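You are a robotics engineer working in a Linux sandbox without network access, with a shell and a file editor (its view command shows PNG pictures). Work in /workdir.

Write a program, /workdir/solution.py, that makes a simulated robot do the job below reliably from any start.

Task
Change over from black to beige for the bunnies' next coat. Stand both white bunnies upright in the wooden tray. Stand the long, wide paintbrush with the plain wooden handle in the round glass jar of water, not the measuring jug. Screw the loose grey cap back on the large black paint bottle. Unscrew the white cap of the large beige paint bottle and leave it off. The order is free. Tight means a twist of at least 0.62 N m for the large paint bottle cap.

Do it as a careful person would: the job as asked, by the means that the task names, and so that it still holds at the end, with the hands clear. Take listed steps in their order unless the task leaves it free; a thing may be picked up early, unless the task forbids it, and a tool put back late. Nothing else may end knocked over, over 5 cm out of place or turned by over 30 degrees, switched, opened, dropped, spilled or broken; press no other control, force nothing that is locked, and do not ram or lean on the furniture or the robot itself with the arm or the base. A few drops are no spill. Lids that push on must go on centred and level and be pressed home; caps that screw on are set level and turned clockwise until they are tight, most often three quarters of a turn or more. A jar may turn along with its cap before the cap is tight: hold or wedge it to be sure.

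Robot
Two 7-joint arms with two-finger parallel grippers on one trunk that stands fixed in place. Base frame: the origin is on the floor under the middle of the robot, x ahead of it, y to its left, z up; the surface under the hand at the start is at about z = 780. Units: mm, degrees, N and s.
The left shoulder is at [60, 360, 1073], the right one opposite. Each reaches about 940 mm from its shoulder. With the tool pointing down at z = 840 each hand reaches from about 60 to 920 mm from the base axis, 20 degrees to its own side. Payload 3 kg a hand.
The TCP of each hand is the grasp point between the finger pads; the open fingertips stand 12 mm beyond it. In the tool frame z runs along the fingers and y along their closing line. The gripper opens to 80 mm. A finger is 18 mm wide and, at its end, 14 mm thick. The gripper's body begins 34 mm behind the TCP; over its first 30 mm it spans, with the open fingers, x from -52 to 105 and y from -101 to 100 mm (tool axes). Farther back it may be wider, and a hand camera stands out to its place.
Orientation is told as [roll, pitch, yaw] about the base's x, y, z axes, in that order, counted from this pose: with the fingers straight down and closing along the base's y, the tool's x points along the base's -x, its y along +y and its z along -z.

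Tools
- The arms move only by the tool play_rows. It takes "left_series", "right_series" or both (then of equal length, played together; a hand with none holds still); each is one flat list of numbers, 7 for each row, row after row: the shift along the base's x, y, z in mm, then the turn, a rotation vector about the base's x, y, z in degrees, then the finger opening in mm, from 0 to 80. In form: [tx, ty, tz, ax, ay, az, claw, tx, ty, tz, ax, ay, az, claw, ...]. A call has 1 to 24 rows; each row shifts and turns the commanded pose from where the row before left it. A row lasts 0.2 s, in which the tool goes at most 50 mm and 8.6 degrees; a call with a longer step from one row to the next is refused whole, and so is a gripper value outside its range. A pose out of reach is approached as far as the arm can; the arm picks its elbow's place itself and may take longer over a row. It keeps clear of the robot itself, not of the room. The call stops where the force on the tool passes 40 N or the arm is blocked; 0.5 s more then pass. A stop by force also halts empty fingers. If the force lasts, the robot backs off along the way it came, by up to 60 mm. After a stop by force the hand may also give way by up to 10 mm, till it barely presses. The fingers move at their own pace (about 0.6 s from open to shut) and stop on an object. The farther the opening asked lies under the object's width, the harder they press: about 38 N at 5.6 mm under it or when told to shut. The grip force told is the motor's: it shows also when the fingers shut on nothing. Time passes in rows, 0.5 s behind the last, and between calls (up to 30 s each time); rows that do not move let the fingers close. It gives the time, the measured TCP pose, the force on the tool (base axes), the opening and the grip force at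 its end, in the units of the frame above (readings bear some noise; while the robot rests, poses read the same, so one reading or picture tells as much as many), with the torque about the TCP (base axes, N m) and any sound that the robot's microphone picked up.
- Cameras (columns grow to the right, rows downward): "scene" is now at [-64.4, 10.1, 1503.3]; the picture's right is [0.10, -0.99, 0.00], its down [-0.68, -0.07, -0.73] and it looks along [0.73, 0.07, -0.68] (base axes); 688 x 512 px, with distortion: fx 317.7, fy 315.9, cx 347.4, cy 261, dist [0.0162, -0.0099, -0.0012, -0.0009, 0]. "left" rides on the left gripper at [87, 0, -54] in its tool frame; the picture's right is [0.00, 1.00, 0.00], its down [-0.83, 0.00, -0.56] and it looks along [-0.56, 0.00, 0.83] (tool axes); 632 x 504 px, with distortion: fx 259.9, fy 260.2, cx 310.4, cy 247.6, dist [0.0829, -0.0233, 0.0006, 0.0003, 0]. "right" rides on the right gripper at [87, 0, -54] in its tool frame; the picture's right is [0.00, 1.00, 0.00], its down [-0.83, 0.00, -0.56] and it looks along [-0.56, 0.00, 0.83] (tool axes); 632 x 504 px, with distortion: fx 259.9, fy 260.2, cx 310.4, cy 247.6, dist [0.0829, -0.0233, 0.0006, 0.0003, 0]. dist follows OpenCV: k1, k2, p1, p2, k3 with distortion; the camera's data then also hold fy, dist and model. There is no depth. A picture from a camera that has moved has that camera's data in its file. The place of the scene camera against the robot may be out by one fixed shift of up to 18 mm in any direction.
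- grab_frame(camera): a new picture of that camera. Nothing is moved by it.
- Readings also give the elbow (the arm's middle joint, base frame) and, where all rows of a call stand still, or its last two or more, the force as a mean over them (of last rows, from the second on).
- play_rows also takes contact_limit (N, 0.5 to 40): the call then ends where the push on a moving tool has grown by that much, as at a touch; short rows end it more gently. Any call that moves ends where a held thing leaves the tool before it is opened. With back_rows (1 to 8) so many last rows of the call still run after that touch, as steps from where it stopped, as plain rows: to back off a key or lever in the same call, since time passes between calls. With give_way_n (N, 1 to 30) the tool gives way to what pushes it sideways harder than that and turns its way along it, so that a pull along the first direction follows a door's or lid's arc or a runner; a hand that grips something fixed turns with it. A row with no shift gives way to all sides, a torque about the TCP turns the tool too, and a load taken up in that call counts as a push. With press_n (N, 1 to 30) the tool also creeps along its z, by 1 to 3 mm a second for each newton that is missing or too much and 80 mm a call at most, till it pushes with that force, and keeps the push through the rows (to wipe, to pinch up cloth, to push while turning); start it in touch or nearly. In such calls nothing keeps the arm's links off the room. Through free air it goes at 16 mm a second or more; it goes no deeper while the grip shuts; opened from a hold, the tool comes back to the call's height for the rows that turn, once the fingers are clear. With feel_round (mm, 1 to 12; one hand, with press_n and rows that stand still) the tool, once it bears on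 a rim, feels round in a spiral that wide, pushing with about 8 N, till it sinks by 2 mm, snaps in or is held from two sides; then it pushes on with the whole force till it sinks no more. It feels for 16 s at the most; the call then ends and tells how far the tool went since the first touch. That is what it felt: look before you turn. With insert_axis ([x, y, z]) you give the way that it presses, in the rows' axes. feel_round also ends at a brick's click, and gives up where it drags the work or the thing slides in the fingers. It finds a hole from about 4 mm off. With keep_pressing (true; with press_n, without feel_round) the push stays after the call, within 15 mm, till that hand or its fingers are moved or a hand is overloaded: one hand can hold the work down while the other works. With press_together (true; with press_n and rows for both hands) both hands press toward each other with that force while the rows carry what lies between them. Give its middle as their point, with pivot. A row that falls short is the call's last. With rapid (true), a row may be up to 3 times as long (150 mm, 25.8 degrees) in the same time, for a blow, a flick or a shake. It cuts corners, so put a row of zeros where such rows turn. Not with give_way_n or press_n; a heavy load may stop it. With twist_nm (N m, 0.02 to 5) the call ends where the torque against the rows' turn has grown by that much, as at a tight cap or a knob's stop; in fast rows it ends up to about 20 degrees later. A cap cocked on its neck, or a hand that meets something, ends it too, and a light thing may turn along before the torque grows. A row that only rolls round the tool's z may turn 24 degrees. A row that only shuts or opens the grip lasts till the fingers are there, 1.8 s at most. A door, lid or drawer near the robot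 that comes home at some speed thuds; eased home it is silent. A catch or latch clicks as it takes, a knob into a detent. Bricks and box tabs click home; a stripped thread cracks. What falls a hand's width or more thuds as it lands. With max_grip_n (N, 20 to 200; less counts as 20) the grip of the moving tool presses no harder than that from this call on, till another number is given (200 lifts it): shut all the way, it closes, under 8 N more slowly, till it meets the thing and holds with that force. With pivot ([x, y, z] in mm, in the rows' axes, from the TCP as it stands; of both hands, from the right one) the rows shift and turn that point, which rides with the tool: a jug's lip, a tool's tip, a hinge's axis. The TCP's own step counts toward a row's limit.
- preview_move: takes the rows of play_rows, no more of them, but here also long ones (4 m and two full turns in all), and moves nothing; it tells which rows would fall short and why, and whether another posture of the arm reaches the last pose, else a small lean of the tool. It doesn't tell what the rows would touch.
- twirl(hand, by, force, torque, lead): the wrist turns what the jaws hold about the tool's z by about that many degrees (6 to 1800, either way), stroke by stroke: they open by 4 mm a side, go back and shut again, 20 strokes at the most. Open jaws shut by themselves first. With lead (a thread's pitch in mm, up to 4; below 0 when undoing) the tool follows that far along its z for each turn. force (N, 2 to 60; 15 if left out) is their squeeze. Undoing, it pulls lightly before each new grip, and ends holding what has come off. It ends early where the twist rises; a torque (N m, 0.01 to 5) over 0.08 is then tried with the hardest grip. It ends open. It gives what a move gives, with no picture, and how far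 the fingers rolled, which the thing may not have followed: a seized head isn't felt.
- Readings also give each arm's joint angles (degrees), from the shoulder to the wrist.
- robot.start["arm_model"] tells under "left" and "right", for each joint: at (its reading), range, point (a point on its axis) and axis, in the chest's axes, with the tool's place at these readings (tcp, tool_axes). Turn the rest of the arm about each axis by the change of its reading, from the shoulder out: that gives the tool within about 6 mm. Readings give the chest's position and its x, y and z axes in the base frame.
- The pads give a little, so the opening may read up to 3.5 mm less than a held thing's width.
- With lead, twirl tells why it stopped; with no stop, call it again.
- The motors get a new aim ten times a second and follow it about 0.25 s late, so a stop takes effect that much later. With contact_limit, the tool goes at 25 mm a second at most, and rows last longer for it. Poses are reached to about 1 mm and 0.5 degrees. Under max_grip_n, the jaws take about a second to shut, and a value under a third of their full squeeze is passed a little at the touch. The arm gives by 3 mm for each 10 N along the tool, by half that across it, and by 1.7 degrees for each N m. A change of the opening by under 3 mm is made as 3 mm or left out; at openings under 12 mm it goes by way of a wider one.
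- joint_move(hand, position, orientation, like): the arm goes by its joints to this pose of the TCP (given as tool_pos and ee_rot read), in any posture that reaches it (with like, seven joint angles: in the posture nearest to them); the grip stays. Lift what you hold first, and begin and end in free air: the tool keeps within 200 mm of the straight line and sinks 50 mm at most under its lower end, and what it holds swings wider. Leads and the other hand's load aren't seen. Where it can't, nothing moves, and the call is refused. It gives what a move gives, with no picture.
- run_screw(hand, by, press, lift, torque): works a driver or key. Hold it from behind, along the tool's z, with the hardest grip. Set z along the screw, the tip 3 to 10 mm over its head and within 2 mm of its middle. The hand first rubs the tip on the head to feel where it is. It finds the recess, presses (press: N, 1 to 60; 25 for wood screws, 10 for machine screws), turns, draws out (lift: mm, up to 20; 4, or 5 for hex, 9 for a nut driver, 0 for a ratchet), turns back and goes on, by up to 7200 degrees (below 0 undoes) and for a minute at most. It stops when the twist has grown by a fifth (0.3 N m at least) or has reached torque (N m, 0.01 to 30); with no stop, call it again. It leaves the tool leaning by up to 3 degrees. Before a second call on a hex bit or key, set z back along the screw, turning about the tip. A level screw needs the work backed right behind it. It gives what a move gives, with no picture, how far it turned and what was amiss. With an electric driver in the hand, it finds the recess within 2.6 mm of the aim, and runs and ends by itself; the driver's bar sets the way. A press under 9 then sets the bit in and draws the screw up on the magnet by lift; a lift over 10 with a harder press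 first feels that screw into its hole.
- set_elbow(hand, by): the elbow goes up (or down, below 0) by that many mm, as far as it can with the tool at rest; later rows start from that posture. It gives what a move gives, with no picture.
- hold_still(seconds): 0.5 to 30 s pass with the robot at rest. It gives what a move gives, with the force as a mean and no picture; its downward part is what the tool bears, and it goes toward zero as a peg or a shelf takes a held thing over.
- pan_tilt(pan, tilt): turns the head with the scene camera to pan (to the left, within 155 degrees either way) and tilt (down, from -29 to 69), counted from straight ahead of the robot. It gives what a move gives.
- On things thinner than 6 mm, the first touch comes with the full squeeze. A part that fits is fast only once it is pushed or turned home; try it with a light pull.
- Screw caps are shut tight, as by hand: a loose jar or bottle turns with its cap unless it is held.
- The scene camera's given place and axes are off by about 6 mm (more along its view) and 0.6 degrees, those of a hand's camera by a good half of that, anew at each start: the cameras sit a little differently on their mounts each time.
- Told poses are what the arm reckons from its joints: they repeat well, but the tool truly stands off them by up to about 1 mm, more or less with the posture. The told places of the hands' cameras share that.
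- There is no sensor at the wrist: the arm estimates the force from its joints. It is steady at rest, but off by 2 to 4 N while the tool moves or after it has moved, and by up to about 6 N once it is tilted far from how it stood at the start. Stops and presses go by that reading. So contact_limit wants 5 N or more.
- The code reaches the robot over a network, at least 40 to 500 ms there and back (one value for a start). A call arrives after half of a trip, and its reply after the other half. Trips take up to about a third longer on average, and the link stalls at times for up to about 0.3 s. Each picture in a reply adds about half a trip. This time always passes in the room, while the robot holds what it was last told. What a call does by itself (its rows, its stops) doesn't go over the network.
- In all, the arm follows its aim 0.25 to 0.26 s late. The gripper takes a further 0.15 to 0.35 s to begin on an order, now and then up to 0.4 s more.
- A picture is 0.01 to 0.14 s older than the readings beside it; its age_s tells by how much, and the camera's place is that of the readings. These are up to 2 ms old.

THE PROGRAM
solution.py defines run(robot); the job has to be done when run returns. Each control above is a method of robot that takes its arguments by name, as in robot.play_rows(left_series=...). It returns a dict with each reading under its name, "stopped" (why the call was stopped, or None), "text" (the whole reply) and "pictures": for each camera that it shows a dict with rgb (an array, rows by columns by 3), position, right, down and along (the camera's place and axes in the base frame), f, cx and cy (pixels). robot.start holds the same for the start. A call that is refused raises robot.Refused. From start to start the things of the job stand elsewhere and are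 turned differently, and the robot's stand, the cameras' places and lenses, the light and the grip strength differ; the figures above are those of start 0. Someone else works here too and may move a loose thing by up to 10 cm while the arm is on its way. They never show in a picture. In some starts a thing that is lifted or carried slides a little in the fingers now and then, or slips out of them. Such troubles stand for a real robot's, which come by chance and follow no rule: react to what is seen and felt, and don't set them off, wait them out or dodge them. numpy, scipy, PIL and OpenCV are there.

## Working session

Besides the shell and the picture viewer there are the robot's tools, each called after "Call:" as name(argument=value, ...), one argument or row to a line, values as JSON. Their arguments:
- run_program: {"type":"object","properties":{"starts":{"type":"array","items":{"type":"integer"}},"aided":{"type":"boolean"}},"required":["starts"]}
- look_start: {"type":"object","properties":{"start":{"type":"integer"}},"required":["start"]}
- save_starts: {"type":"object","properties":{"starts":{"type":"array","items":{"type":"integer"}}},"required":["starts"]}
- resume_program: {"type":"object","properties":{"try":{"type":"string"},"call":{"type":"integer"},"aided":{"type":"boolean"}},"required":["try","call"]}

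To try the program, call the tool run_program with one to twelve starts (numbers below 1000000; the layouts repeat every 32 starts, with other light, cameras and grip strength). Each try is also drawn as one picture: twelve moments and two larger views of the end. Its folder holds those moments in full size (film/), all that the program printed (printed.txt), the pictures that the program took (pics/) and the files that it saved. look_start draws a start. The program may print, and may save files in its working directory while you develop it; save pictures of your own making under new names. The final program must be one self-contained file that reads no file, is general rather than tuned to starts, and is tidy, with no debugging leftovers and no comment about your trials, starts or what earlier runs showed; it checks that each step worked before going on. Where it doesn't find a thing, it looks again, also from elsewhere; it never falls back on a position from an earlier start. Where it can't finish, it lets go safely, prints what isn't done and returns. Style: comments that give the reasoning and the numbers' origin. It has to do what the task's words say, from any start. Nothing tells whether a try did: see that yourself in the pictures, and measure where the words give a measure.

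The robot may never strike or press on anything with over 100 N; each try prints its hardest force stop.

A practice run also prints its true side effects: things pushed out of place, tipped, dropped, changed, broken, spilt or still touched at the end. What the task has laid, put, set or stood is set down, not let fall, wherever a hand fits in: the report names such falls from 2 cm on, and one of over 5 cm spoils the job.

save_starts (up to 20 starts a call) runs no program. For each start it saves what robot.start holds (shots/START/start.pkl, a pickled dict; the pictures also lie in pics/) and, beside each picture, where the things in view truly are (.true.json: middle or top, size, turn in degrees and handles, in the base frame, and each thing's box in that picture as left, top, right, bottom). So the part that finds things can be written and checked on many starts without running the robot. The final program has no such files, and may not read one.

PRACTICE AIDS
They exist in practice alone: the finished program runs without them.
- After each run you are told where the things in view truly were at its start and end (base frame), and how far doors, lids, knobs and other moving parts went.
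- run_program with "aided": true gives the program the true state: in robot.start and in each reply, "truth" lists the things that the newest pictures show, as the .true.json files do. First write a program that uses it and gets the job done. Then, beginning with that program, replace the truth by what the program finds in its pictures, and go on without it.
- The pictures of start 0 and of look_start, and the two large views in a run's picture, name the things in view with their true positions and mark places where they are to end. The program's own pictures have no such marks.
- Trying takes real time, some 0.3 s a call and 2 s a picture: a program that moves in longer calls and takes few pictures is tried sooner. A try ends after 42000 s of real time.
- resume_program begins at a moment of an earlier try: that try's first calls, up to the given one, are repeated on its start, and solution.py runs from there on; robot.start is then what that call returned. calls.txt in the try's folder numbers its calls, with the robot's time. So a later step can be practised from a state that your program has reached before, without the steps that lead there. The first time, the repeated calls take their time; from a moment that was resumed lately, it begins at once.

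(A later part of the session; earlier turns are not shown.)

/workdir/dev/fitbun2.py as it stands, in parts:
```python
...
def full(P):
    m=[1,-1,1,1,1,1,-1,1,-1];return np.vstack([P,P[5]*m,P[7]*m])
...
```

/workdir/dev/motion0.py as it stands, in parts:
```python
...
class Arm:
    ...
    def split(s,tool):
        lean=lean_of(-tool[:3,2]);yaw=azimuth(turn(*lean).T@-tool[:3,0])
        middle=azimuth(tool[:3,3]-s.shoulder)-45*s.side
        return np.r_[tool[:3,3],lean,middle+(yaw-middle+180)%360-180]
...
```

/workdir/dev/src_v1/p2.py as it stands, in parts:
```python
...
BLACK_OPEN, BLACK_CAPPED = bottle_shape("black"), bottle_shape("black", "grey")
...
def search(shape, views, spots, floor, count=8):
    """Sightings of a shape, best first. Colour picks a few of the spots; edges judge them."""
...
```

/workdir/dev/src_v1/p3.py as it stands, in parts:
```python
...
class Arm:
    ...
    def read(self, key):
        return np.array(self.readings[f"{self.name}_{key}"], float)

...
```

View /workdir/dev/foot.png

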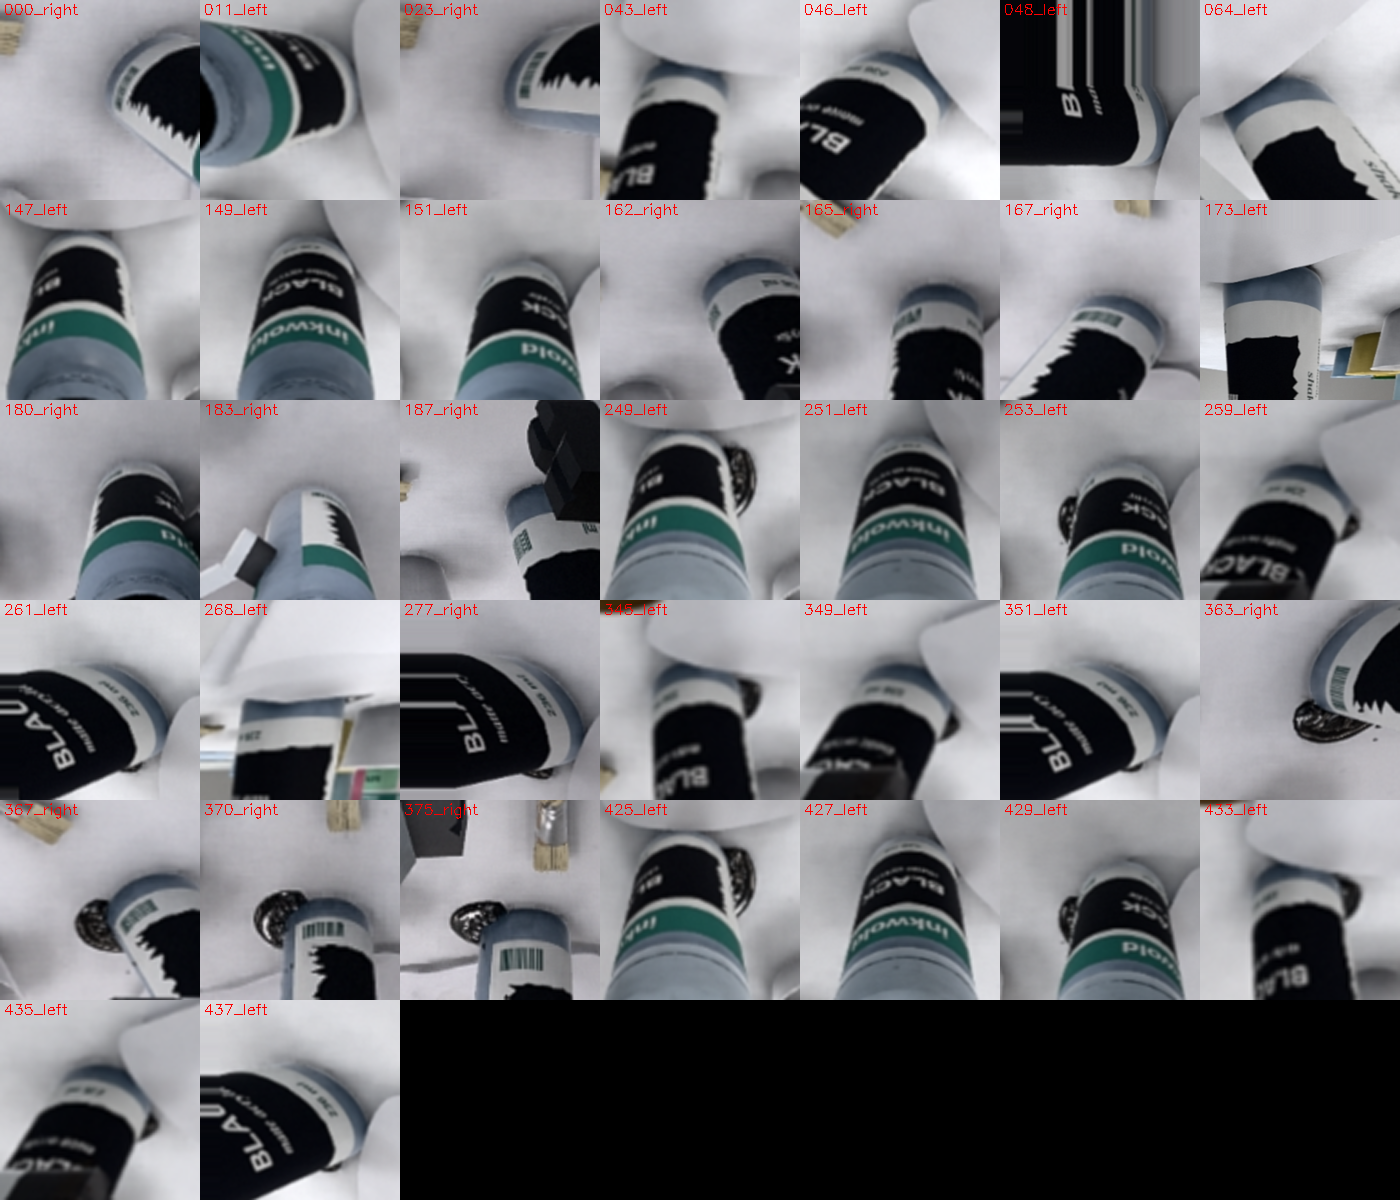

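```bash
cd /workdir && cat > solution.py <<'E'
def run(robot):
    r = robot.start
    print({k: r[k] for k in r if k.endswith(("tool_pos", "ft_force", "opening", "grip_force", "torque"))}, r.get("stopped"))
    robot.hold_still(seconds=2)
E
```

```text
(no output)
```

Call:
resume_program(
  try="049_start354",
  call=199,
)

```text
start 354: the program ran to its end; ended at 485 s after 1 calls; force stops 0; side effects: black paint is still touched; black paint/cap is still touched; something was spilt; picture: runs/050_start354/film.png
truly, at the start (base frame, mm): bunny figurine middle [568.0, 249.0, 810.0], turned -151.0 degrees; wooden tray top [385.0, 612.0, 785.0], turned -83.0 degrees; bunny figurine middle [621.0, 352.0, 810.0], turned 143.0 degrees; wide flat paintbrush middle [535.0, -156.0, 785.0], turned 82.0 degrees; rinse jar middle [430.0, -345.0, 828.0], turned 29.0 degrees; large paint bottle middle [577.0, 52.0, 851.0], turned -112.0 degrees; large paint bottle middle [459.0, 253.0, 851.0], turned 132.0 degrees; large paint bottle cap middle [459.0, 253.0, 919.0], turned 132.0 degrees; paint cup middle [625.0, -170.0, 798.0], turned -90.0 degrees; paint cup middle [645.0, -95.0, 798.0], turned -90.0 degrees; large paint bottle cap middle [420.0, -50.0, 792.0], turned -90.0 degrees; paint cup middle [663.0, -18.0, 798.0], turned -90.0 degrees; small paint bottle cap middle [810.0, -215.0, 865.0], turned -76.0 degrees; wooden stir stick middle [725.0, -250.0, 781.0], turned -86.0 degrees; small paint bottle cap middle [818.0, -283.0, 865.0], turned -91.0 degrees; small paint bottle middle [810.0, -215.0, 823.0], turned -76.0 degrees
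truly, at the end (base frame, mm): bunny figurine middle [382.0, 672.0, 815.0], turned -6.0 degrees; wooden tray top [385.0, 612.0, 785.0], turned -83.0 degrees; bunny figurine middle [392.0, 554.0, 815.0], turned 145.0 degrees; wide flat paintbrush middle [535.0, -156.0, 785.0], turned 82.0 degrees; rinse jar middle [430.0, -345.0, 828.0], turned 29.0 degrees; large paint bottle middle [577.0, 53.0, 852.0], turned -113.0 degrees; large paint bottle middle [459.0, 253.0, 851.0], turned 132.0 degrees; large paint bottle cap middle [577.0, 53.0, 919.0], turned -7.0 degrees; paint cup middle [663.0, -18.0, 798.0], turned -90.0 degrees; paint cup middle [645.0, -95.0, 798.0], turned -90.0 degrees; upper palette sheet middle [631.0, 234.0, 781.0], its own corners [[504.0, 370.0, 783.0], [536.0, 87.0, 786.0], [749.0, 97.0, 785.0], [733.0, 389.0, 787.0]], 100% lying open; lower palette sheet middle [627.0, 241.0, 780.0], its own corners [[504.0, 376.0, 783.0], [519.0, 111.0, 781.0], [742.0, 110.0, 780.0], [734.0, 390.0, 786.0]], 100% lying open; large paint bottle cap middle [459.0, 253.0, 919.0], turned 132.0 degrees; paint cup middle [625.0, -170.0, 798.0], turned -90.0 degrees; wooden stir stick middle [725.0, -250.0, 781.0], turned -86.0 degrees; small paint bottle cap middle [810.0, -215.0, 865.0], turned -76.0 degrees
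truly, parts that move: banding wheel plate turns from 0 (shut) to 360 (open) degrees: 0 at the start, 0 to 0 on the way, 0 at the end; craft dryer switch slides from 0 (shut) to 12 (open) mm: 0 at the start, 0 to 0 on the way, 0 at the end
{'left_tool_pos': [578.8, 57.2, 872.8], 'left_ft_force': [0.2, 1.0, -1.2], 'left_torque': [-0.01, 0.05, -1.13], 'left_opening': 47.7, 'left_grip_force': 41.3, 'right_tool_pos': [577.3, 52.8, 924.4], 'right_ft_force': [-2.8, -0.6, 6.8], 'right_torque': [-0.28, 0.2, 0.98], 'right_opening': 51.3, 'right_grip_force': 41.7} None
```

Call:
resume_program(
  try="049_start354",
  call=167,
)

```text
start 354: the program ran to its end; ended at 405 s after 1 calls; force stops 0; side effects: black paint is still touched; something was spilt; picture: runs/051_start354/film.png
truly, at the start (base frame, mm): bunny figurine middle [568.0, 249.0, 810.0], turned -151.0 degrees; wooden tray top [385.0, 612.0, 785.0], turned -83.0 degrees; bunny figurine middle [621.0, 352.0, 810.0], turned 143.0 degrees; wide flat paintbrush middle [535.0, -156.0, 785.0], turned 82.0 degrees; rinse jar middle [430.0, -345.0, 828.0], turned 29.0 degrees; large paint bottle middle [577.0, 52.0, 851.0], turned -112.0 degrees; large paint bottle middle [459.0, 253.0, 851.0], turned 132.0 degrees; large paint bottle cap middle [459.0, 253.0, 919.0], turned 132.0 degrees; paint cup middle [625.0, -170.0, 798.0], turned -90.0 degrees; paint cup middle [645.0, -95.0, 798.0], turned -90.0 degrees; large paint bottle cap middle [420.0, -50.0, 792.0], turned -90.0 degrees; paint cup middle [663.0, -18.0, 798.0], turned -90.0 degrees; small paint bottle cap middle [810.0, -215.0, 865.0], turned -76.0 degrees; wooden stir stick middle [725.0, -250.0, 781.0], turned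 -86.0 degrees; small paint bottle cap middle [818.0, -283.0, 865.0], turned -91.0 degrees; small paint bottle middle [810.0, -215.0, 823.0], turned -76.0 degrees
truly, at the end (base frame, mm): bunny figurine middle [382.0, 672.0, 815.0], turned -6.0 degrees; wooden tray top [385.0, 612.0, 785.0], turned -83.0 degrees; bunny figurine middle [392.0, 554.0, 815.0], turned 145.0 degrees; wide flat paintbrush middle [535.0, -156.0, 785.0], turned 82.0 degrees; rinse jar middle [430.0, -345.0, 828.0], turned 29.0 degrees; large paint bottle middle [578.0, 53.0, 852.0], turned -111.0 degrees; large paint bottle middle [459.0, 253.0, 851.0], turned 132.0 degrees; large paint bottle cap middle [578.0, 53.0, 922.0], turned -15.0 degrees; paint cup middle [663.0, -18.0, 798.0], turned -90.0 degrees; paint cup middle [645.0, -95.0, 798.0], turned -90.0 degrees; upper palette sheet middle [631.0, 234.0, 781.0], its own corners [[504.0, 370.0, 783.0], [536.0, 87.0, 787.0], [749.0, 97.0, 785.0], [733.0, 389.0, 787.0]], 100% lying open; lower palette sheet middle [627.0, 241.0, 780.0], its own corners [[504.0, 376.0, 783.0], [519.0, 111.0, 781.0], [742.0, 110.0, 780.0], [734.0, 390.0, 786.0]], 100% lying open; large paint bottle cap middle [459.0, 253.0, 919.0], turned 132.0 degrees; paint cup middle [625.0, -170.0, 798.0], turned -90.0 degrees; wooden stir stick middle [725.0, -250.0, 781.0], turned -86.0 degrees; small paint bottle cap middle [810.0, -215.0, 865.0], turned -76.0 degrees
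truly, parts that move: banding wheel plate turns from 0 (shut) to 360 (open) degrees: 0 at the start, 0 to 0 on the way, 0 at the end; craft dryer switch slides from 0 (shut) to 12 (open) mm: 0 at the start, 0 to 0 on the way, 0 at the end
{'left_tool_pos': [579.0, 56.5, 872.8], 'left_ft_force': [1.0, 0.0, -1.2], 'left_torque': [0.19, 0.08, -0.41], 'left_opening': 47.7, 'left_grip_force': 41.4, 'right_tool_pos': [577.8, 51.9, 923.2], 'right_ft_force': [-0.3, 1.1, 0.0], 'right_torque': [-0.09, 0.18, -0.02], 'right_opening': 64.2, 'right_grip_force': 0.1} None
```

Call:
resume_program(
  try="049_start354",
  call=163,
)

```text
start 354: the program ran to its end; ended at 395 s after 1 calls; force stops 0; side effects: black paint is still touched; black paint/cap is still touched; picture: runs/052_start354/film.png
truly, at the start (base frame, mm): bunny figurine middle [568.0, 249.0, 810.0], turned -151.0 degrees; wooden tray top [385.0, 612.0, 785.0], turned -83.0 degrees; bunny figurine middle [621.0, 352.0, 810.0], turned 143.0 degrees; wide flat paintbrush middle [535.0, -156.0, 785.0], turned 82.0 degrees; rinse jar middle [430.0, -345.0, 828.0], turned 29.0 degrees; large paint bottle middle [577.0, 52.0, 851.0], turned -112.0 degrees; large paint bottle middle [459.0, 253.0, 851.0], turned 132.0 degrees; large paint bottle cap middle [459.0, 253.0, 919.0], turned 132.0 degrees; paint cup middle [625.0, -170.0, 798.0], turned -90.0 degrees; paint cup middle [645.0, -95.0, 798.0], turned -90.0 degrees; large paint bottle cap middle [420.0, -50.0, 792.0], turned -90.0 degrees; paint cup middle [663.0, -18.0, 798.0], turned -90.0 degrees; small paint bottle cap middle [810.0, -215.0, 865.0], turned -76.0 degrees; wooden stir stick middle [725.0, -250.0,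 781.0], turned -86.0 degrees; small paint bottle cap middle [818.0, -283.0, 865.0], turned -91.0 degrees; small paint bottle middle [810.0, -215.0, 823.0], turned -76.0 degrees
truly, at the end (base frame, mm): bunny figurine middle [382.0, 672.0, 815.0], turned -6.0 degrees; wooden tray top [385.0, 612.0, 785.0], turned -83.0 degrees; bunny figurine middle [392.0, 554.0, 815.0], turned 145.0 degrees; wide flat paintbrush middle [535.0, -156.0, 785.0], turned 82.0 degrees; rinse jar middle [430.0, -345.0, 828.0], turned 29.0 degrees; large paint bottle middle [577.0, 52.0, 852.0], turned -112.0 degrees; large paint bottle middle [459.0, 253.0, 851.0], turned 132.0 degrees; large paint bottle cap middle [578.0, 51.0, 935.0], turned -14.0 degrees; paint cup middle [663.0, -18.0, 798.0], turned -90.0 degrees; paint cup middle [645.0, -95.0, 798.0], turned -90.0 degrees; upper palette sheet middle [631.0, 234.0, 781.0], its own corners [[504.0, 370.0, 783.0], [536.0, 87.0, 786.0], [749.0, 97.0, 785.0], [733.0, 389.0, 787.0]], 100% lying open; lower palette sheet middle [627.0, 241.0, 780.0], its own corners [[504.0, 376.0, 783.0], [519.0, 111.0, 781.0], [742.0, 110.0, 780.0], [734.0, 390.0, 786.0]], 100% lying open; large paint bottle cap middle [459.0, 253.0, 919.0], turned 132.0 degrees; paint cup middle [625.0, -170.0, 798.0], turned -90.0 degrees; wooden stir stick middle [725.0, -250.0, 781.0], turned -86.0 degrees; small paint bottle cap middle [810.0, -215.0, 865.0], turned -76.0 degrees
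truly, parts that move: banding wheel plate turns from 0 (shut) to 360 (open) degrees: 0 at the start, 0 to 0 on the way, 0 at the end; craft dryer switch slides from 0 (shut) to 12 (open) mm: 0 at the start, 0 to 0 on the way, 0 at the end
{'left_tool_pos': [578.6, 55.9, 873.2], 'left_ft_force': [1.1, 1.8, -0.8], 'left_torque': [0.21, -0.03, -0.19], 'left_opening': 47.7, 'left_grip_force': 41.8, 'right_tool_pos': [578.0, 51.1, 939.1], 'right_ft_force': [0.2, 0.9, 1.7], 'right_torque': [-0.12, 0.24, 0.05], 'right_opening': 51.3, 'right_grip_force': 41.7} stopped in row 15 (right hand): the force on the tool changed by as much as was asked; the commanded pose now lies on the row's line, as far along as the tool got
```

Call:
resume_program(
  try="049_start354",
  call=164,
)

```text
start 354: the program ran to its end; ended at 400 s after 1 calls; force stops 0; side effects: black paint is still touched; black paint/cap is still touched; something was spilt; picture: runs/053_start354/film.png
truly, at the start (base frame, mm): bunny figurine middle [568.0, 249.0, 810.0], turned -151.0 degrees; wooden tray top [385.0, 612.0, 785.0], turned -83.0 degrees; bunny figurine middle [621.0, 352.0, 810.0], turned 143.0 degrees; wide flat paintbrush middle [535.0, -156.0, 785.0], turned 82.0 degrees; rinse jar middle [430.0, -345.0, 828.0], turned 29.0 degrees; large paint bottle middle [577.0, 52.0, 851.0], turned -112.0 degrees; large paint bottle middle [459.0, 253.0, 851.0], turned 132.0 degrees; large paint bottle cap middle [459.0, 253.0, 919.0], turned 132.0 degrees; paint cup middle [625.0, -170.0, 798.0], turned -90.0 degrees; paint cup middle [645.0, -95.0, 798.0], turned -90.0 degrees; large paint bottle cap middle [420.0, -50.0, 792.0], turned -90.0 degrees;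 paint cup middle [663.0, -18.0, 798.0], turned -90.0 degrees; small paint bottle cap middle [810.0, -215.0, 865.0], turned -76.0 degrees; wooden stir stick middle [725.0, -250.0, 781.0], turned -86.0 degrees; small paint bottle cap middle [818.0, -283.0, 865.0], turned -91.0 degrees; small paint bottle middle [810.0, -215.0, 823.0], turned -76.0 degrees
truly, at the end (base frame, mm): bunny figurine middle [392.0, 554.0, 815.0], turned 145.0 degrees; wide flat paintbrush middle [535.0, -156.0, 785.0], turned 82.0 degrees; rinse jar middle [430.0, -345.0, 828.0], turned 29.0 degrees; large paint bottle middle [578.0, 52.0, 852.0], turned -111.0 degrees; large paint bottle middle [459.0, 253.0, 851.0], turned 132.0 degrees; large paint bottle cap middle [578.0, 52.0, 922.0], turned -15.0 degrees; paint cup middle [663.0, -18.0, 798.0], turned -90.0 degrees; paint cup middle [645.0, -95.0, 798.0], turned -90.0 degrees; upper palette sheet middle [631.0, 234.0, 781.0], its own corners [[504.0, 370.0, 783.0], [536.0, 87.0, 787.0], [749.0, 97.0, 785.0], [733.0, 389.0, 787.0]], 100% lying open; lower palette sheet middle [627.0, 241.0, 780.0], its own corners [[504.0, 376.0, 783.0], [519.0, 111.0, 781.0], [742.0, 110.0, 780.0], [734.0, 390.0, 786.0]], 100% lying open; large paint bottle cap middle [459.0, 253.0, 919.0], turned 132.0 degrees; paint cup middle [625.0, -170.0, 798.0], turned -90.0 degrees; wooden stir stick middle [725.0, -250.0, 781.0], turned -86.0 degrees; small paint bottle cap middle [810.0, -215.0, 865.0], turned -76.0 degrees; small paint bottle middle [810.0, -215.0, 823.0], turned -76.0 degrees; wooden stir stick middle [747.0, -262.0, 781.0], turned -93.0 degrees
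{'left_tool_pos': [579.0, 56.3, 872.8], 'left_ft_force': [2.8, 0.5, -2.5], 'left_torque': [-0.01, 0.25, -0.52], 'left_opening': 47.7, 'left_grip_force': 41.7, 'right_tool_pos': [578.0, 53.3, 926.1], 'right_ft_force': [-1.6, 1.8, 0.2], 'right_torque': [-0.22, 0.17, 0.08], 'right_opening': 51.3, 'right_grip_force': 42.4} stopped in row 5 (right hand): it sank and bears again, or is held from two sides; the commanded pose is now the measured one
```

```bash
cd /workdir && python3 - <<'E'
import glob,re,numpy as np
np.set_printoptions(precision=2,suppress=True,linewidth=170)
A=[]
for f in sorted(glob.glob('runs/0[234]*/log.txt')):
    L=open(f).read().split('\n');held=None
    for i,l in enumerate(L):
        m=re.search(r'held BLACK_OPEN.*err (\S+) (\S+) (\S+) q',l)
        if m: held=[float(x) for x in m.groups()]
        if 'lowered' in l and held:
            st=[x for x in L[i-3:i] if ' stop ' in x]
            if not st: continue
            w=st[-1].split();p=np.array(w[3:10],float)
            if not 915<p[2]<945: continue
            low=np.array(l.split()[2:5],float)
            sank=[x for x in L[i:i+5] if 'it sank' in x]
            d=np.array(sank[0].split()[3:6],float)-p[:3] if sank else np.full(3,np.nan)
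            A.append((f.split('/')[1],w[2],*held,*low,*d));held=None
X=np.array([a[2:] for a in A]);lip=X[:,5]>5;right=np.array([a[1]=='right' for a in A])
print(len(A),lip.sum(),right.sum())
for n,k in(('lip',lip&right),('in',~lip&right)):
    print(n,k.sum(),'mean',np.nanmean(X[k],0),'sd',np.nanstd(X[k],0))
for a in A:
    if a[7]>5: print(a[0][:3],a[1][0],*['%.1f'%x for x in a[2:4]+a[5:]],end=' | ')
E
```

```text
90 43 88
lip 42 mean [  0.4    0.16  73.21   0.29   0.17  12.95  -0.62   0.33 -12.48] sd [0.51 0.58 3.59 0.35 0.39 0.22 0.66 1.64 0.53]
in 46 mean [ 0.36 -0.29 72.23 -0.07  0.23  0.12   nan   nan   nan] sd [0.56 0.6  8.47 0.42 0.32 0.42  nan  nan  nan]
020 r 1.0 1.2 0.2 0.4 13.2 -0.5 1.1 -13.0 | 020 r 0.2 -0.5 -0.2 0.1 13.1 0.2 1.9 -13.1 | 020 r 0.5 0.2 0.2 0.9 12.4 -1.8 1.2 -12.4 | 021 r 0.8 -0.2 0.2 -0.0 12.7 nan nan nan | 021 r 2.0 0.0 0.3 0.0 13.3 -1.7 -0.6 -12.1 | 021 r 0.8 -0.8 0.4 -0.4 13.1 0.6 1.5 -12.9 | 023 r -0.5 0.0 0.9 0.2 13.3 -0.7 0.4 -12.3 | 023 r 0.2 0.0 -0.2 -0.2 12.9 0.6 1.9 -12.9 | 023 r 0.5 0.5 0.6 0.4 12.9 -1.1 1.4 -12.7 | 023 r 0.0 0.5 0.7 -0.4 12.9 -0.6 2.2 -11.6 | 024 r 0.5 -0.5 0.5 0.2 12.9 nan nan nan | 024 r 0.8 0.2 0.2 0.0 12.7 -0.1 0.5 -12.7 | 024 r 0.5 -0.2 -0.1 0.2 12.8 0.0 -1.1 -12.7 | 024 r 0.0 -0.5 -0.4 0.7 12.9 -0.2 2.0 -10.9 | 024 r 0.5 -1.0 0.5 -0.0 12.8 -1.1 -0.5 -12.4 | 027 r 0.5 0.0 0.5 0.3 13.0 -0.5 1.6 -11.6 | 027 r -0.2 0.0 0.2 -0.2 13.0 -0.4 -1.7 -12.7 | 027 r 0.8 -0.5 0.5 -0.0 13.3 -0.3 3.6 -11.7 | 031 r 0.5 0.0 0.6 -0.4 12.9 -0.4 1.2 -12.5 | 031 r 0.8 0.0 0.6 -0.2 13.0 -1.5 0.8 -11.5 | 031 r 0.2 0.2 0.1 0.6 12.7 nan nan nan | 031 r 0.2 0.8 0.8 -0.7 12.9 -0.3 1.9 -11.8 | 031 r 0.8 -0.8 0.2 0.4 12.5 nan nan nan | 036 r 0.8 0.8 0.1 0.1 12.9 -0.1 2.0 -12.9 | 036 r 0.5 1.2 -0.1 0.5 13.1 -0.6 -1.8 -12.7 | 036 r -0.5 0.2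 -0.4 0.6 12.7 0.2 -2.6 -12.8 | 041 r 1.0 0.5 0.1 -0.1 13.3 -1.5 -1.1 -12.3 | 041 r -1.0 0.5 0.2 -0.1 12.8 0.2 1.6 -12.0 | 041 r -0.2 -0.2 0.3 0.5 13.0 -0.3 2.0 -12.7 | 041 r 0.8 1.0 0.6 0.0 12.7 -0.9 0.0 -12.6 | 041 r 0.2 0.8 -0.1 0.1 13.1 -0.5 -1.6 -12.9 | 041 r 0.8 -0.5 0.7 1.1 12.9 0.2 1.7 -12.7 | 041 r 0.8 -0.2 0.9 -0.2 12.8 -1.0 2.1 -12.4 | 043 r -0.2 1.2 -0.3 0.3 12.9 nan nan nan | 043 r -0.2 0.8 0.5 0.7 12.7 -1.3 -0.9 -12.9 | 043 r 0.0 0.5 -0.3 0.7 13.3 -0.8 -3.3 -13.3 | 043 r 0.2 -0.2 0.2 -0.2 12.8 -1.4 -0.9 -12.1 | 044 r 0.5 0.5 0.6 -0.2 12.9 -1.4 -2.0 -12.8 | 044 l 0.0 0.2 0.5 0.3 12.7 -1.8 -0.8 -12.8 | 044 r 0.8 0.0 0.7 0.1 13.0 -2.0 -0.2 -13.0 | 047 r 0.8 -0.5 0.6 0.7 13.3 -0.7 -1.1 -13.0 | 047 r 0.2 1.2 0.3 0.2 12.9 nan nan nan | 047 r 0.2 0.5 0.4 0.4 13.4 -0.8 -1.4 -12.8 | <stdin>:21: RuntimeWarning: Mean of empty slice
numpy/lib/_nanfunctions_impl.py:2015: RuntimeWarning: Degrees of freedom <= 0 for slice.
  var = nanvar(a, axis=axis, dtype=dtype, out=out, ddof=ddof,
```

```bash
cd /workdir && cat > dev/seat_test.py <<'E'
import numpy as np
def run(robot):
    R=[robot.start];rng=np.random.default_rng(SEED);C=np.array([578.0,52.8])
    pos=lambda:np.array(R[0]['right_tool_pos'])
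    def play(rows,**k):
        R[0]=robot.play_rows(right_series=[float(v) for r in rows for v in(*r,0,0,0,0)],**k);return R[0]['stopped']
    def feel(g,step,**k):
        d=np.array(g)-pos();n=int(np.ceil(max(1,np.linalg.norm(d)/step)))
        return play(([d/n]*n+[[0,0,0]]*2)[:24],**k)
    def look():
        feel([*C,1000],12);robot.grab_frame(camera='left');feel([C[0]+90,C[1]+20,1000],25);robot.grab_frame(camera='right');feel([*C,1000],25)
    ring=lambda r,n:[r*np.array([np.cos(a),np.sin(a)]) for a in np.radians(75+np.arange(n)*360/n)]
    out=[]
    for i in range(N):
        a=rng.uniform(0,6.28);p=C+rng.uniform(1.2,2.6)*np.array([np.cos(a),np.sin(a)])
        feel([*pos()[:2],946],6);feel([*p,946],6)
        if R[0]['right_opening']<45: print('lost');break
        if METHOD=='feel':
            feel([*p,914],1.6,contact_limit=6);k=0
            if pos()[2]>931: play([[0,0,0]]*5,press_n=10,feel_round=5);k=1
        else:
            for k,o in enumerate([0*C]+ring(1.8,6)+ring(3.3,12)):
                if k: feel([*(p+o),943],6)
                feel([*(p+o),914],1.6,contact_limit=6)
                if pos()[2]<931: break
        out.append('%d:%.0f'%(k,pos()[2]-926))
        if i%10==9: look()
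    print(*out)
E
(echo "METHOD,N,SEED='feel',60,1"; cat dev/seat_test.py) > solution.py
```

```text
(no output)
```

Call:
resume_program(
  try="049_start354",
  call=163,
)

```text
start 354: the program ran to its end; ended at 1483 s after 270 calls; force stops 0; side effects: black paint is still touched; black paint/cap is still touched; palette sheet is still touched; picture: runs/054_start354/film.png
truly, at the start (base frame, mm): bunny figurine middle [568.0, 249.0, 810.0], turned -151.0 degrees; wooden tray top [385.0, 612.0, 785.0], turned -83.0 degrees; bunny figurine middle [621.0, 352.0, 810.0], turned 143.0 degrees; wide flat paintbrush middle [535.0, -156.0, 785.0], turned 82.0 degrees; rinse jar middle [430.0, -345.0, 828.0], turned 29.0 degrees; large paint bottle middle [577.0, 52.0, 851.0], turned -112.0 degrees; large paint bottle middle [459.0, 253.0, 851.0], turned 132.0 degrees; large paint bottle cap middle [459.0, 253.0, 919.0], turned 132.0 degrees; paint cup middle [625.0, -170.0, 798.0], turned -90.0 degrees; paint cup middle [645.0, -95.0, 798.0], turned -90.0 degrees; large paint bottle cap middle [420.0, -50.0, 792.0], turned -90.0 degrees; paint cup middle [663.0, -18.0, 798.0], turned -90.0 degrees; small paint bottle cap middle [810.0, -215.0, 865.0], turned -76.0 degrees; wooden stir stick middle [725.0, -250.0, 781.0], turned -86.0 degrees; small paint bottle cap middle [818.0, -283.0, 865.0], turned -91.0 degrees; small paint bottle middle [810.0, -215.0, 823.0], turned -76.0 degrees
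truly, at the end (base frame, mm): bunny figurine middle [382.0, 672.0, 815.0], turned -6.0 degrees; bunny figurine middle [392.0, 554.0, 815.0], turned 145.0 degrees; wide flat paintbrush middle [535.0, -156.0, 785.0], turned 82.0 degrees; rinse jar middle [430.0, -345.0, 828.0], turned 29.0 degrees; large paint bottle middle [577.0, 58.0, 852.0], turned -104.0 degrees; large paint bottle middle [459.0, 253.0, 851.0], turned 132.0 degrees; large paint bottle cap middle [577.0, 52.0, 993.0], turned -31.0 degrees; paint cup middle [663.0, -18.0, 798.0], turned -90.0 degrees; paint cup middle [645.0, -95.0, 798.0], turned -90.0 degrees; large paint bottle cap middle [459.0, 253.0, 919.0], turned 132.0 degrees; upper palette sheet middle [636.0, 282.0, 781.0], its own corners [[516.0, 424.0, 783.0], [534.0, 140.0, 785.0], [747.0, 139.0, 785.0], [746.0, 431.0, 787.0]], 100% lying open; paint cup middle [625.0, -170.0, 798.0], turned -90.0 degrees; lower palette sheet middle [632.0, 288.0, 780.0], its own corners [[517.0, 429.0, 783.0], [517.0, 164.0, 781.0], [741.0, 152.0, 780.0], [747.0, 432.0, 786.0]], 100% lying open; wooden stir stick middle [725.0, -250.0, 781.0], turned -86.0 degrees; small paint bottle cap middle [810.0, -215.0, 865.0], turned -76.0 degrees; small paint bottle middle [810.0, -215.0, 823.0], turned -76.0 degrees
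1:1 1:1 1:0 1:0 1:0 1:0 1:0 1:1 1:2 1:2 1:2 1:2 1:2 1:2 1:2 1:2 1:15 1:2 1:2 1:3 1:16 1:3 1:16 1:16 1:2 1:16 1:3 1:2 1:15 1:15 1:3 1:16 1:15 1:2 1:16 1:3 1:3 1:16 1:16 1:16 1:16 1:16 1:3 1:15 1:3 1:16 1:3 1:3 1:3 1:16 1:16 1:16 1:16 1:16 1:16 1:3 1:3 1:16 1:16 1:4
```

```bash
cd /workdir && (echo "METHOD,N,SEED='hop',60,1"; cat dev/seat_test.py) > solution.py
```

```text
(no output)
```

Call:
resume_program(
  try="049_start354",
  call=163,
)

```text
start 354: the program ran to its end; ended at 3723 s after 1918 calls; force stops 0; side effects: black paint is still touched; black paint/cap is still touched; picture: runs/055_start354/film.png
truly, at the start (base frame, mm): bunny figurine middle [568.0, 249.0, 810.0], turned -151.0 degrees; wooden tray top [385.0, 612.0, 785.0], turned -83.0 degrees; bunny figurine middle [621.0, 352.0, 810.0], turned 143.0 degrees; wide flat paintbrush middle [535.0, -156.0, 785.0], turned 82.0 degrees; rinse jar middle [430.0, -345.0, 828.0], turned 29.0 degrees; large paint bottle middle [577.0, 52.0, 851.0], turned -112.0 degrees; large paint bottle middle [459.0, 253.0, 851.0], turned 132.0 degrees; large paint bottle cap middle [459.0, 253.0, 919.0], turned 132.0 degrees; paint cup middle [625.0, -170.0, 798.0], turned -90.0 degrees; paint cup middle [645.0, -95.0, 798.0], turned -90.0 degrees; large paint bottle cap middle [420.0, -50.0, 792.0], turned -90.0 degrees; paint cup middle [663.0, -18.0, 798.0], turned -90.0 degrees; small paint bottle cap middle [810.0, -215.0, 865.0], turned -76.0 degrees; wooden stir stick middle [725.0, -250.0, 781.0], turned -86.0 degrees; small paint bottle cap middle [818.0, -283.0, 865.0], turned -91.0 degrees; small paint bottle middle [810.0, -215.0, 823.0], turned -76.0 degrees
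truly, at the end (base frame, mm): bunny figurine middle [392.0, 554.0, 815.0], turned 145.0 degrees; wide flat paintbrush middle [535.0, -156.0, 785.0], turned 82.0 degrees; rinse jar middle [430.0, -345.0, 828.0], turned 29.0 degrees; large paint bottle middle [579.0, 58.0, 852.0], turned -105.0 degrees; large paint bottle middle [459.0, 253.0, 851.0], turned 132.0 degrees; large paint bottle cap middle [578.0, 51.0, 997.0], turned -6.0 degrees; paint cup middle [663.0, -18.0, 798.0], turned -90.0 degrees; paint cup middle [645.0, -95.0, 798.0], turned -90.0 degrees; upper palette sheet middle [632.0, 238.0, 781.0], its own corners [[506.0, 375.0, 783.0], [535.0, 92.0, 785.0], [749.0, 99.0, 785.0], [735.0, 391.0, 787.0]], 100% lying open; lower palette sheet middle [628.0, 244.0, 780.0], its own corners [[507.0, 381.0, 783.0], [518.0, 116.0, 781.0], [742.0, 113.0, 780.0], [737.0, 393.0, 786.0]], 100% lying open; large paint bottle cap middle [459.0, 253.0, 919.0], turned 132.0 degrees; paint cup middle [625.0, -170.0, 798.0], turned -90.0 degrees; wooden stir stick middle [725.0, -250.0, 781.0], turned -86.0 degrees; small paint bottle cap middle [810.0, -215.0, 865.0], turned -76.0 degrees; small paint bottle middle [810.0, -215.0, 823.0], turned -76.0 degrees; wooden stir stick middle [747.0, -262.0, 781.0], turned -93.0 degrees
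truly, parts that move: banding wheel plate turns from 0 (shut) to 360 (open) degrees: 0 at the start, 0 to 0 on the way, 0 at the end; craft dryer switch slides from 0 (shut) to 12 (open) mm: 0 at the start, 0 to 0 on the way, 0 at the end
6:0 4:0 5:-0 18:13 1:0 8:0 0:1 0:1 18:13 18:13 18:13 18:0 18:13 7:0 18:13 18:13 18:13 18:13 8:-0 18:12 18:12 18:12 18:13 18:12 2:1 18:12 1:1 18:14 18:13 18:13 7:0 18:12 18:13 1:0 18:12 8:0 18:13 18:11 18:12 18:13 18:12 18:13 18:12 18:12 18:11 18:12 18:11 7:-0 8:0 18:0 18:12 18:12 18:12 18:12 18:12 18:11 7:-1 18:12 18:12 18:12
```

```bash
cd /workdir && cat > solution.py <<'E'
def run(robot):
    r = robot.play_rows(right_series=[0.0]*35, press_n=10, feel_round=5)
    print(r['right_tool_pos'], r['time'], r['text'].split('head pan')[1][20:400])
    robot.hold_still(seconds=2)
E
```

```text
(no output)
```

Call:
resume_program(
  try="049_start354",
  call=163,
)

```text
start 354: the program ran to its end; ended at 400 s after 2 calls; force stops 0; side effects: black paint is still touched; black paint/cap is still touched; something was spilt; picture: runs/056_start354/film.png
truly, at the start (base frame, mm): bunny figurine middle [568.0, 249.0, 810.0], turned -151.0 degrees; wooden tray top [385.0, 612.0, 785.0], turned -83.0 degrees; bunny figurine middle [621.0, 352.0, 810.0], turned 143.0 degrees; wide flat paintbrush middle [535.0, -156.0, 785.0], turned 82.0 degrees; rinse jar middle [430.0, -345.0, 828.0], turned 29.0 degrees; large paint bottle middle [577.0, 52.0, 851.0], turned -112.0 degrees; large paint bottle middle [459.0, 253.0, 851.0], turned 132.0 degrees; large paint bottle cap middle [459.0, 253.0, 919.0], turned 132.0 degrees; paint cup middle [625.0, -170.0, 798.0], turned -90.0 degrees; paint cup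 middle [645.0, -95.0, 798.0], turned -90.0 degrees; large paint bottle cap middle [420.0, -50.0, 792.0], turned -90.0 degrees; paint cup middle [663.0, -18.0, 798.0], turned -90.0 degrees; small paint bottle cap middle [810.0, -215.0, 865.0], turned -76.0 degrees; wooden stir stick middle [725.0, -250.0, 781.0], turned -86.0 degrees; small paint bottle cap middle [818.0, -283.0, 865.0], turned -91.0 degrees; small paint bottle middle [810.0, -215.0, 823.0], turned -76.0 degrees
truly, at the end (base frame, mm): bunny figurine middle [382.0, 672.0, 815.0], turned -6.0 degrees; wooden tray top [385.0, 612.0, 785.0], turned -83.0 degrees; bunny figurine middle [392.0, 554.0, 815.0], turned 145.0 degrees; wide flat paintbrush middle [535.0, -156.0, 785.0], turned 82.0 degrees; rinse jar middle [430.0, -345.0, 828.0], turned 29.0 degrees; large paint bottle middle [578.0, 52.0, 852.0], turned -111.0 degrees; large paint bottle middle [459.0, 253.0, 851.0], turned 132.0 degrees; large paint bottle cap middle [578.0, 52.0, 922.0], turned -15.0 degrees; paint cup middle [663.0, -18.0, 798.0], turned -90.0 degrees; paint cup middle [645.0, -95.0, 798.0], turned -90.0 degrees; upper palette sheet middle [631.0, 234.0, 781.0], its own corners [[504.0, 370.0, 783.0], [536.0, 87.0, 787.0], [749.0, 97.0, 785.0], [733.0, 389.0, 787.0]], 100% lying open; lower palette sheet middle [627.0, 241.0, 780.0], its own corners [[504.0, 376.0, 783.0], [519.0, 111.0, 781.0], [742.0, 110.0, 780.0], [734.0, 390.0, 786.0]], 100% lying open; large paint bottle cap middle [459.0, 253.0, 919.0], turned 132.0 degrees; paint cup middle [625.0, -170.0, 798.0], turned -90.0 degrees; wooden stir stick middle [725.0, -250.0, 781.0], turned -86.0 degrees; small paint bottle cap middle [810.0, -215.0, 865.0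], turned -76.0 degrees
truly, parts that move: banding wheel plate turns from 0 (shut) to 360 (open) degrees: 0 at the start, 0 to 0 on the way, 0 at the end; craft dryer switch slides from 0 (shut) to 12 (open) mm: 0 at the start, 0 to 0 on the way, 0 at the end
[577.8, 53.4, 926.0] 397.0 
stopped in row 5 (right hand): it sank and bears again, or is held from two sides; the commanded pose is now the measured one
```

```bash
cd /workdir && sed -i 's/press_n=10/press_n=5/' solution.py
```

```text
(no output)
```

Call:
resume_program(
  try="049_start354",
  call=163,
)

```text
start 354: the program ran to its end; ended at 400 s after 2 calls; force stops 0; side effects: black paint is still touched; black paint/cap is still touched; picture: runs/057_start354/film.png
truly, at the start (base frame, mm): bunny figurine middle [568.0, 249.0, 810.0], turned -151.0 degrees; wooden tray top [385.0, 612.0, 785.0], turned -83.0 degrees; bunny figurine middle [621.0, 352.0, 810.0], turned 143.0 degrees; wide flat paintbrush middle [535.0, -156.0, 785.0], turned 82.0 degrees; rinse jar middle [430.0, -345.0, 828.0], turned 29.0 degrees; large paint bottle middle [577.0, 52.0, 851.0], turned -112.0 degrees; large paint bottle middle [459.0, 253.0, 851.0], turned 132.0 degrees; large paint bottle cap middle [459.0, 253.0, 919.0], turned 132.0 degrees; paint cup middle [625.0, -170.0, 798.0], turned -90.0 degrees; paint cup middle [645.0, -95.0, 798.0], turned -90.0 degrees; large paint bottle cap middle [420.0, -50.0, 792.0], turned -90.0 degrees; paint cup middle [663.0, -18.0, 798.0], turned -90.0 degrees; small paint bottle cap middle [810.0, -215.0, 865.0], turned -76.0 degrees; wooden stir stick middle [725.0, -250.0, 781.0], turned -86.0 degrees; small paint bottle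 cap middle [818.0, -283.0, 865.0], turned -91.0 degrees; small paint bottle middle [810.0, -215.0, 823.0], turned -76.0 degrees
truly, at the end (base frame, mm): bunny figurine middle [392.0, 554.0, 815.0], turned 145.0 degrees; wide flat paintbrush middle [535.0, -156.0, 785.0], turned 82.0 degrees; rinse jar middle [430.0, -345.0, 828.0], turned 29.0 degrees; large paint bottle middle [577.0, 52.0, 852.0], turned -112.0 degrees; large paint bottle middle [459.0, 253.0, 851.0], turned 132.0 degrees; large paint bottle cap middle [578.0, 52.0, 922.0], turned -15.0 degrees; paint cup middle [663.0, -18.0, 798.0], turned -90.0 degrees; paint cup middle [645.0, -95.0, 798.0], turned -90.0 degrees; upper palette sheet middle [631.0, 234.0, 781.0], its own corners [[504.0, 370.0, 783.0], [536.0, 87.0, 786.0], [749.0, 97.0, 785.0], [733.0, 389.0, 787.0]], 100% lying open; lower palette sheet middle [627.0, 241.0, 780.0], its own corners [[504.0, 376.0, 783.0], [519.0, 111.0, 781.0], [742.0, 110.0, 780.0], [734.0, 390.0, 786.0]], 100% lying open; large paint bottle cap middle [459.0, 253.0, 919.0], turned 132.0 degrees; paint cup middle [625.0, -170.0, 798.0], turned -90.0 degrees; wooden stir stick middle [725.0, -250.0, 781.0], turned -86.0 degrees; small paint bottle cap middle [810.0, -215.0, 865.0], turned -76.0 degrees; small paint bottle middle [810.0, -215.0, 823.0], turned -76.0 degrees; wooden stir stick middle [747.0, -262.0, 781.0], turned -93.0 degrees
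[577.8, 53.2, 926.0] 397.3 
stopped in row 5 (right hand): it sank and bears again, or is held from two sides; the commanded pose is now the measured one
```

```bash
cd /workdir && cat > dev/seat_test2.py <<'E'
import numpy as np
def run(robot):
    R=[robot.start];rng=np.random.default_rng(SEED);C=np.array([577.9,53.0])
    pos=lambda:np.array(R[0]['right_tool_pos'])
    def play(rows,claw=0,**k):
        R[0]=robot.play_rows(right_series=[float(v) for r in rows for v in(*r,0,0,0,claw)],**k);return R[0]['stopped']
    def feel(g,step,**k):
        d=np.array(g)-pos();n=int(np.ceil(max(1,np.linalg.norm(d)/step)))
        return play(([d/n]*n+[[0,0,0]]*2)[:24],**k)
    out=[]
    for i in range(N):
        a=rng.uniform(0,6.28);p=C+rng.uniform(1.2,2.8)*np.array([np.cos(a),np.sin(a)])
        feel([*pos()[:2],950],6);feel([*p,950],6)
        if R[0]['right_opening']<45: print('lost');break
        feel([*p,914],1.6,contact_limit=6);k=0
        for press in PRESS:
            if pos()[2]>931: play([[0,0,0]]*5,press_n=press,feel_round=5);k+=1
        out.append('%d:%.0f'%(k,pos()[2]-926))
        if pos()[2]<931 and i%2:
            # a fresh hold: the seated cap draws the freed bottle back to its place
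            robot.play_rows(left_series=[0,0,0,0,0,0,62.]*4);feel([*C,927],1);robot.play_rows(left_series=[0.]*28)
    print(*out)
E
(echo "PRESS,N,SEED=(5,10),80,1"; cat dev/seat_test2.py) > solution.py
```

```text
(no output)
```

Call:
resume_program(
  try="049_start354",
  call=163,
)

```text
start 354: the program ran to its end; ended at 3192 s after 409 calls; force stops 1, the hardest at 43 N; side effects: black paint is still touched; black paint/cap is still touched; picture: runs/058_start354/film.png
truly, at the start (base frame, mm): bunny figurine middle [568.0, 249.0, 810.0], turned -151.0 degrees; wooden tray top [385.0, 612.0, 785.0], turned -83.0 degrees; bunny figurine middle [621.0, 352.0, 810.0], turned 143.0 degrees; wide flat paintbrush middle [535.0, -156.0, 785.0], turned 82.0 degrees; rinse jar middle [430.0, -345.0, 828.0], turned 29.0 degrees; large paint bottle middle [577.0, 52.0, 851.0], turned -112.0 degrees; large paint bottle middle [459.0, 253.0, 851.0], turned 132.0 degrees; large paint bottle cap middle [459.0, 253.0, 919.0], turned 132.0 degrees; paint cup middle [625.0, -170.0, 798.0], turned -90.0 degrees; paint cup middle [645.0, -95.0, 798.0], turned -90.0 degrees; large paint bottle cap middle [420.0, -50.0, 792.0], turned -90.0 degrees; paint cup middle [663.0, -18.0, 798.0], turned -90.0 degrees; small paint bottle cap middle [810.0, -215.0, 865.0], turned -76.0 degrees; wooden stir stick middle [725.0, -250.0, 781.0], turned -86.0 degrees; small paint bottle cap middle [818.0, -283.0, 865.0], turned -91.0 degrees; small paint bottle middle [810.0, -215.0, 823.0], turned -76.0 degrees
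truly, at the end (base frame, mm): wooden tray top [385.0, 612.0, 785.0], turned -83.0 degrees; bunny figurine middle [392.0, 554.0, 815.0], turned 145.0 degrees; wide flat paintbrush middle [535.0, -156.0, 785.0], turned 82.0 degrees; rinse jar middle [430.0, -345.0, 828.0], turned 29.0 degrees; large paint bottle middle [587.0, 59.0, 870.0], turned -108.0 degrees; large paint bottle middle [459.0, 253.0, 851.0], turned 132.0 degrees; large paint bottle cap middle [579.0, 55.0, 939.0], turned -77.0 degrees; paint cup middle [663.0, -18.0, 798.0], turned -90.0 degrees; paint cup middle [645.0, -95.0, 798.0], turned -90.0 degrees; upper palette sheet middle [632.0, 238.0, 781.0], its own corners [[506.0, 375.0, 783.0], [536.0, 91.0, 785.0], [749.0, 100.0, 786.0], [735.0, 392.0, 787.0]], 100% lying open; lower palette sheet middle [628.0, 244.0, 780.0], its own corners [[506.0, 380.0, 783.0], [519.0, 115.0, 781.0], [743.0, 113.0, 780.0], [736.0, 393.0, 786.0]], 100% lying open; large paint bottle cap middle [459.0, 253.0, 919.0], turned 132.0 degrees; paint cup middle [625.0, -170.0, 798.0], turned -90.0 degrees; small paint bottle cap middle [810.0, -215.0, 865.0], turned -76.0 degrees; wooden stir stick middle [725.0, -250.0, 781.0], turned -86.0 degrees; small paint bottle middle [810.0, -215.0, 823.0], turned -76.0 degrees
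1:0 2:0 1:1 1:1 1:1 1:1 1:1 1:1 1:1 1:0 1:1 1:1 1:1 1:1 1:1 1:1 2:12 2:11 2:12 2:10 2:8 2:10 2:14 2:14 2:14 2:16 2:16 2:13 2:13 2:13 2:13 2:15 2:14 2:12 2:13 2:13 2:15 2:15 2:15 2:15 2:13 2:14 2:14 2:11 2:15 2:16 2:17 2:15 2:15 2:13 2:12 2:12 2:10 2:9 2:9 2:9 2:13 2:12 2:10 2:9 2:7 2:6 2:7 2:7 2:9 2:13 2:14 2:12 2:13 2:11 2:15 2:13 2:12 2:14 2:14 2:14 2:15 2:14 2:12 2:12
```

```bash
cd /workdir && python3 - <<'E'
s=open('dev/seat_test2.py').read()
s=s.replace("        feel([*pos()[:2],950],6);feel([*p,950],6)\n","        if i: robot.play_rows(right_series=[0,0,0,0,0,8.,0]*3)\n        feel([*pos()[:2],950],6)\n        if i: robot.play_rows(right_series=[0,0,0,0,0,-8.,0]*3)\n        feel([*p,950],6)\n")
s=s.replace("        if pos()[2]<931 and i%2:","        if len(out)>2 and all(int(o[2:])>5 for o in out[-3:]): break\n        if pos()[2]<931 and i%2:")
open('dev/seat_test2.py','w').write(s)
E
(echo "PRESS,N,SEED=(5,10),60,2"; cat dev/seat_test2.py) > solution.py
```

```text
(no output)
```

Call:
resume_program(
  try="049_start354",
  call=163,
)

```text
start 354: the program ran to its end; ended at 795 s after 116 calls; force stops 0; side effects: black paint is still touched; black paint/cap is still touched; picture: runs/059_start354/film.png
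truly, at the start (base frame, mm): bunny figurine middle [568.0, 249.0, 810.0], turned -151.0 degrees; wooden tray top [385.0, 612.0, 785.0], turned -83.0 degrees; bunny figurine middle [621.0, 352.0, 810.0], turned 143.0 degrees; wide flat paintbrush middle [535.0, -156.0, 785.0], turned 82.0 degrees; rinse jar middle [430.0, -345.0, 828.0], turned 29.0 degrees; large paint bottle middle [577.0, 52.0, 851.0], turned -112.0 degrees; large paint bottle middle [459.0, 253.0, 851.0], turned 132.0 degrees; large paint bottle cap middle [459.0, 253.0, 919.0], turned 132.0 degrees; paint cup middle [625.0, -170.0, 798.0], turned -90.0 degrees; paint cup middle [645.0, -95.0, 798.0], turned -90.0 degrees; large paint bottle cap middle [420.0, -50.0, 792.0], turned -90.0 degrees; paint cup middle [663.0, -18.0, 798.0], turned -90.0 degrees; small paint bottle cap middle [810.0, -215.0, 865.0], turned -76.0 degrees; wooden stir stick middle [725.0, -250.0, 781.0], turned -86.0 degrees; small paint bottle cap middle [818.0, -283.0, 865.0], turned -91.0 degrees; small paint bottle middle [810.0, -215.0, 823.0], turned -76.0 degrees
truly, at the end (base frame, mm): bunny figurine middle [382.0, 672.0, 815.0], turned -6.0 degrees; wooden tray top [385.0, 612.0, 785.0], turned -83.0 degrees; bunny figurine middle [392.0, 554.0, 815.0], turned 145.0 degrees; wide flat paintbrush middle [535.0, -156.0, 785.0], turned 82.0 degrees; rinse jar middle [430.0, -345.0, 828.0], turned 29.0 degrees; large paint bottle middle [572.0, 33.0, 852.0], turned 140.0 degrees; large paint bottle middle [459.0, 253.0, 851.0], turned 132.0 degrees; large paint bottle cap middle [568.0, 54.0, 935.0], turned -18.0 degrees; paint cup middle [663.0, -18.0, 798.0], turned -90.0 degrees; paint cup middle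 [645.0, -95.0, 798.0], turned -90.0 degrees; upper palette sheet middle [630.0, 240.0, 781.0], its own corners [[508.0, 381.0, 783.0], [529.0, 96.0, 785.0], [743.0, 98.0, 786.0], [738.0, 391.0, 787.0]], 100% lying open; lower palette sheet middle [626.0, 244.0, 780.0], its own corners [[507.0, 382.0, 783.0], [514.0, 117.0, 781.0], [738.0, 110.0, 780.0], [737.0, 390.0, 786.0]], 100% lying open; large paint bottle cap middle [459.0, 253.0, 919.0], turned 132.0 degrees; paint cup middle [625.0, -170.0, 798.0], turned -90.0 degrees; wooden stir stick middle [725.0, -250.0, 781.0], turned -86.0 degrees; small paint bottle cap middle [810.0, -215.0, 865.0], turned -76.0 degrees
truly, parts that move: banding wheel plate turns from 0 (shut) to 360 (open) degrees: 0 at the start, 0 to 0 on the way, 0 at the end; craft dryer switch slides from 0 (shut) to 12 (open) mm: 0 at the start, 0 to 0 on the way, 0 at the end
1:0 1:0 1:2 0:2 1:2 1:2 1:2 1:2 1:2 1:2 2:15 1:2 2:2 2:14 2:14 2:15
```

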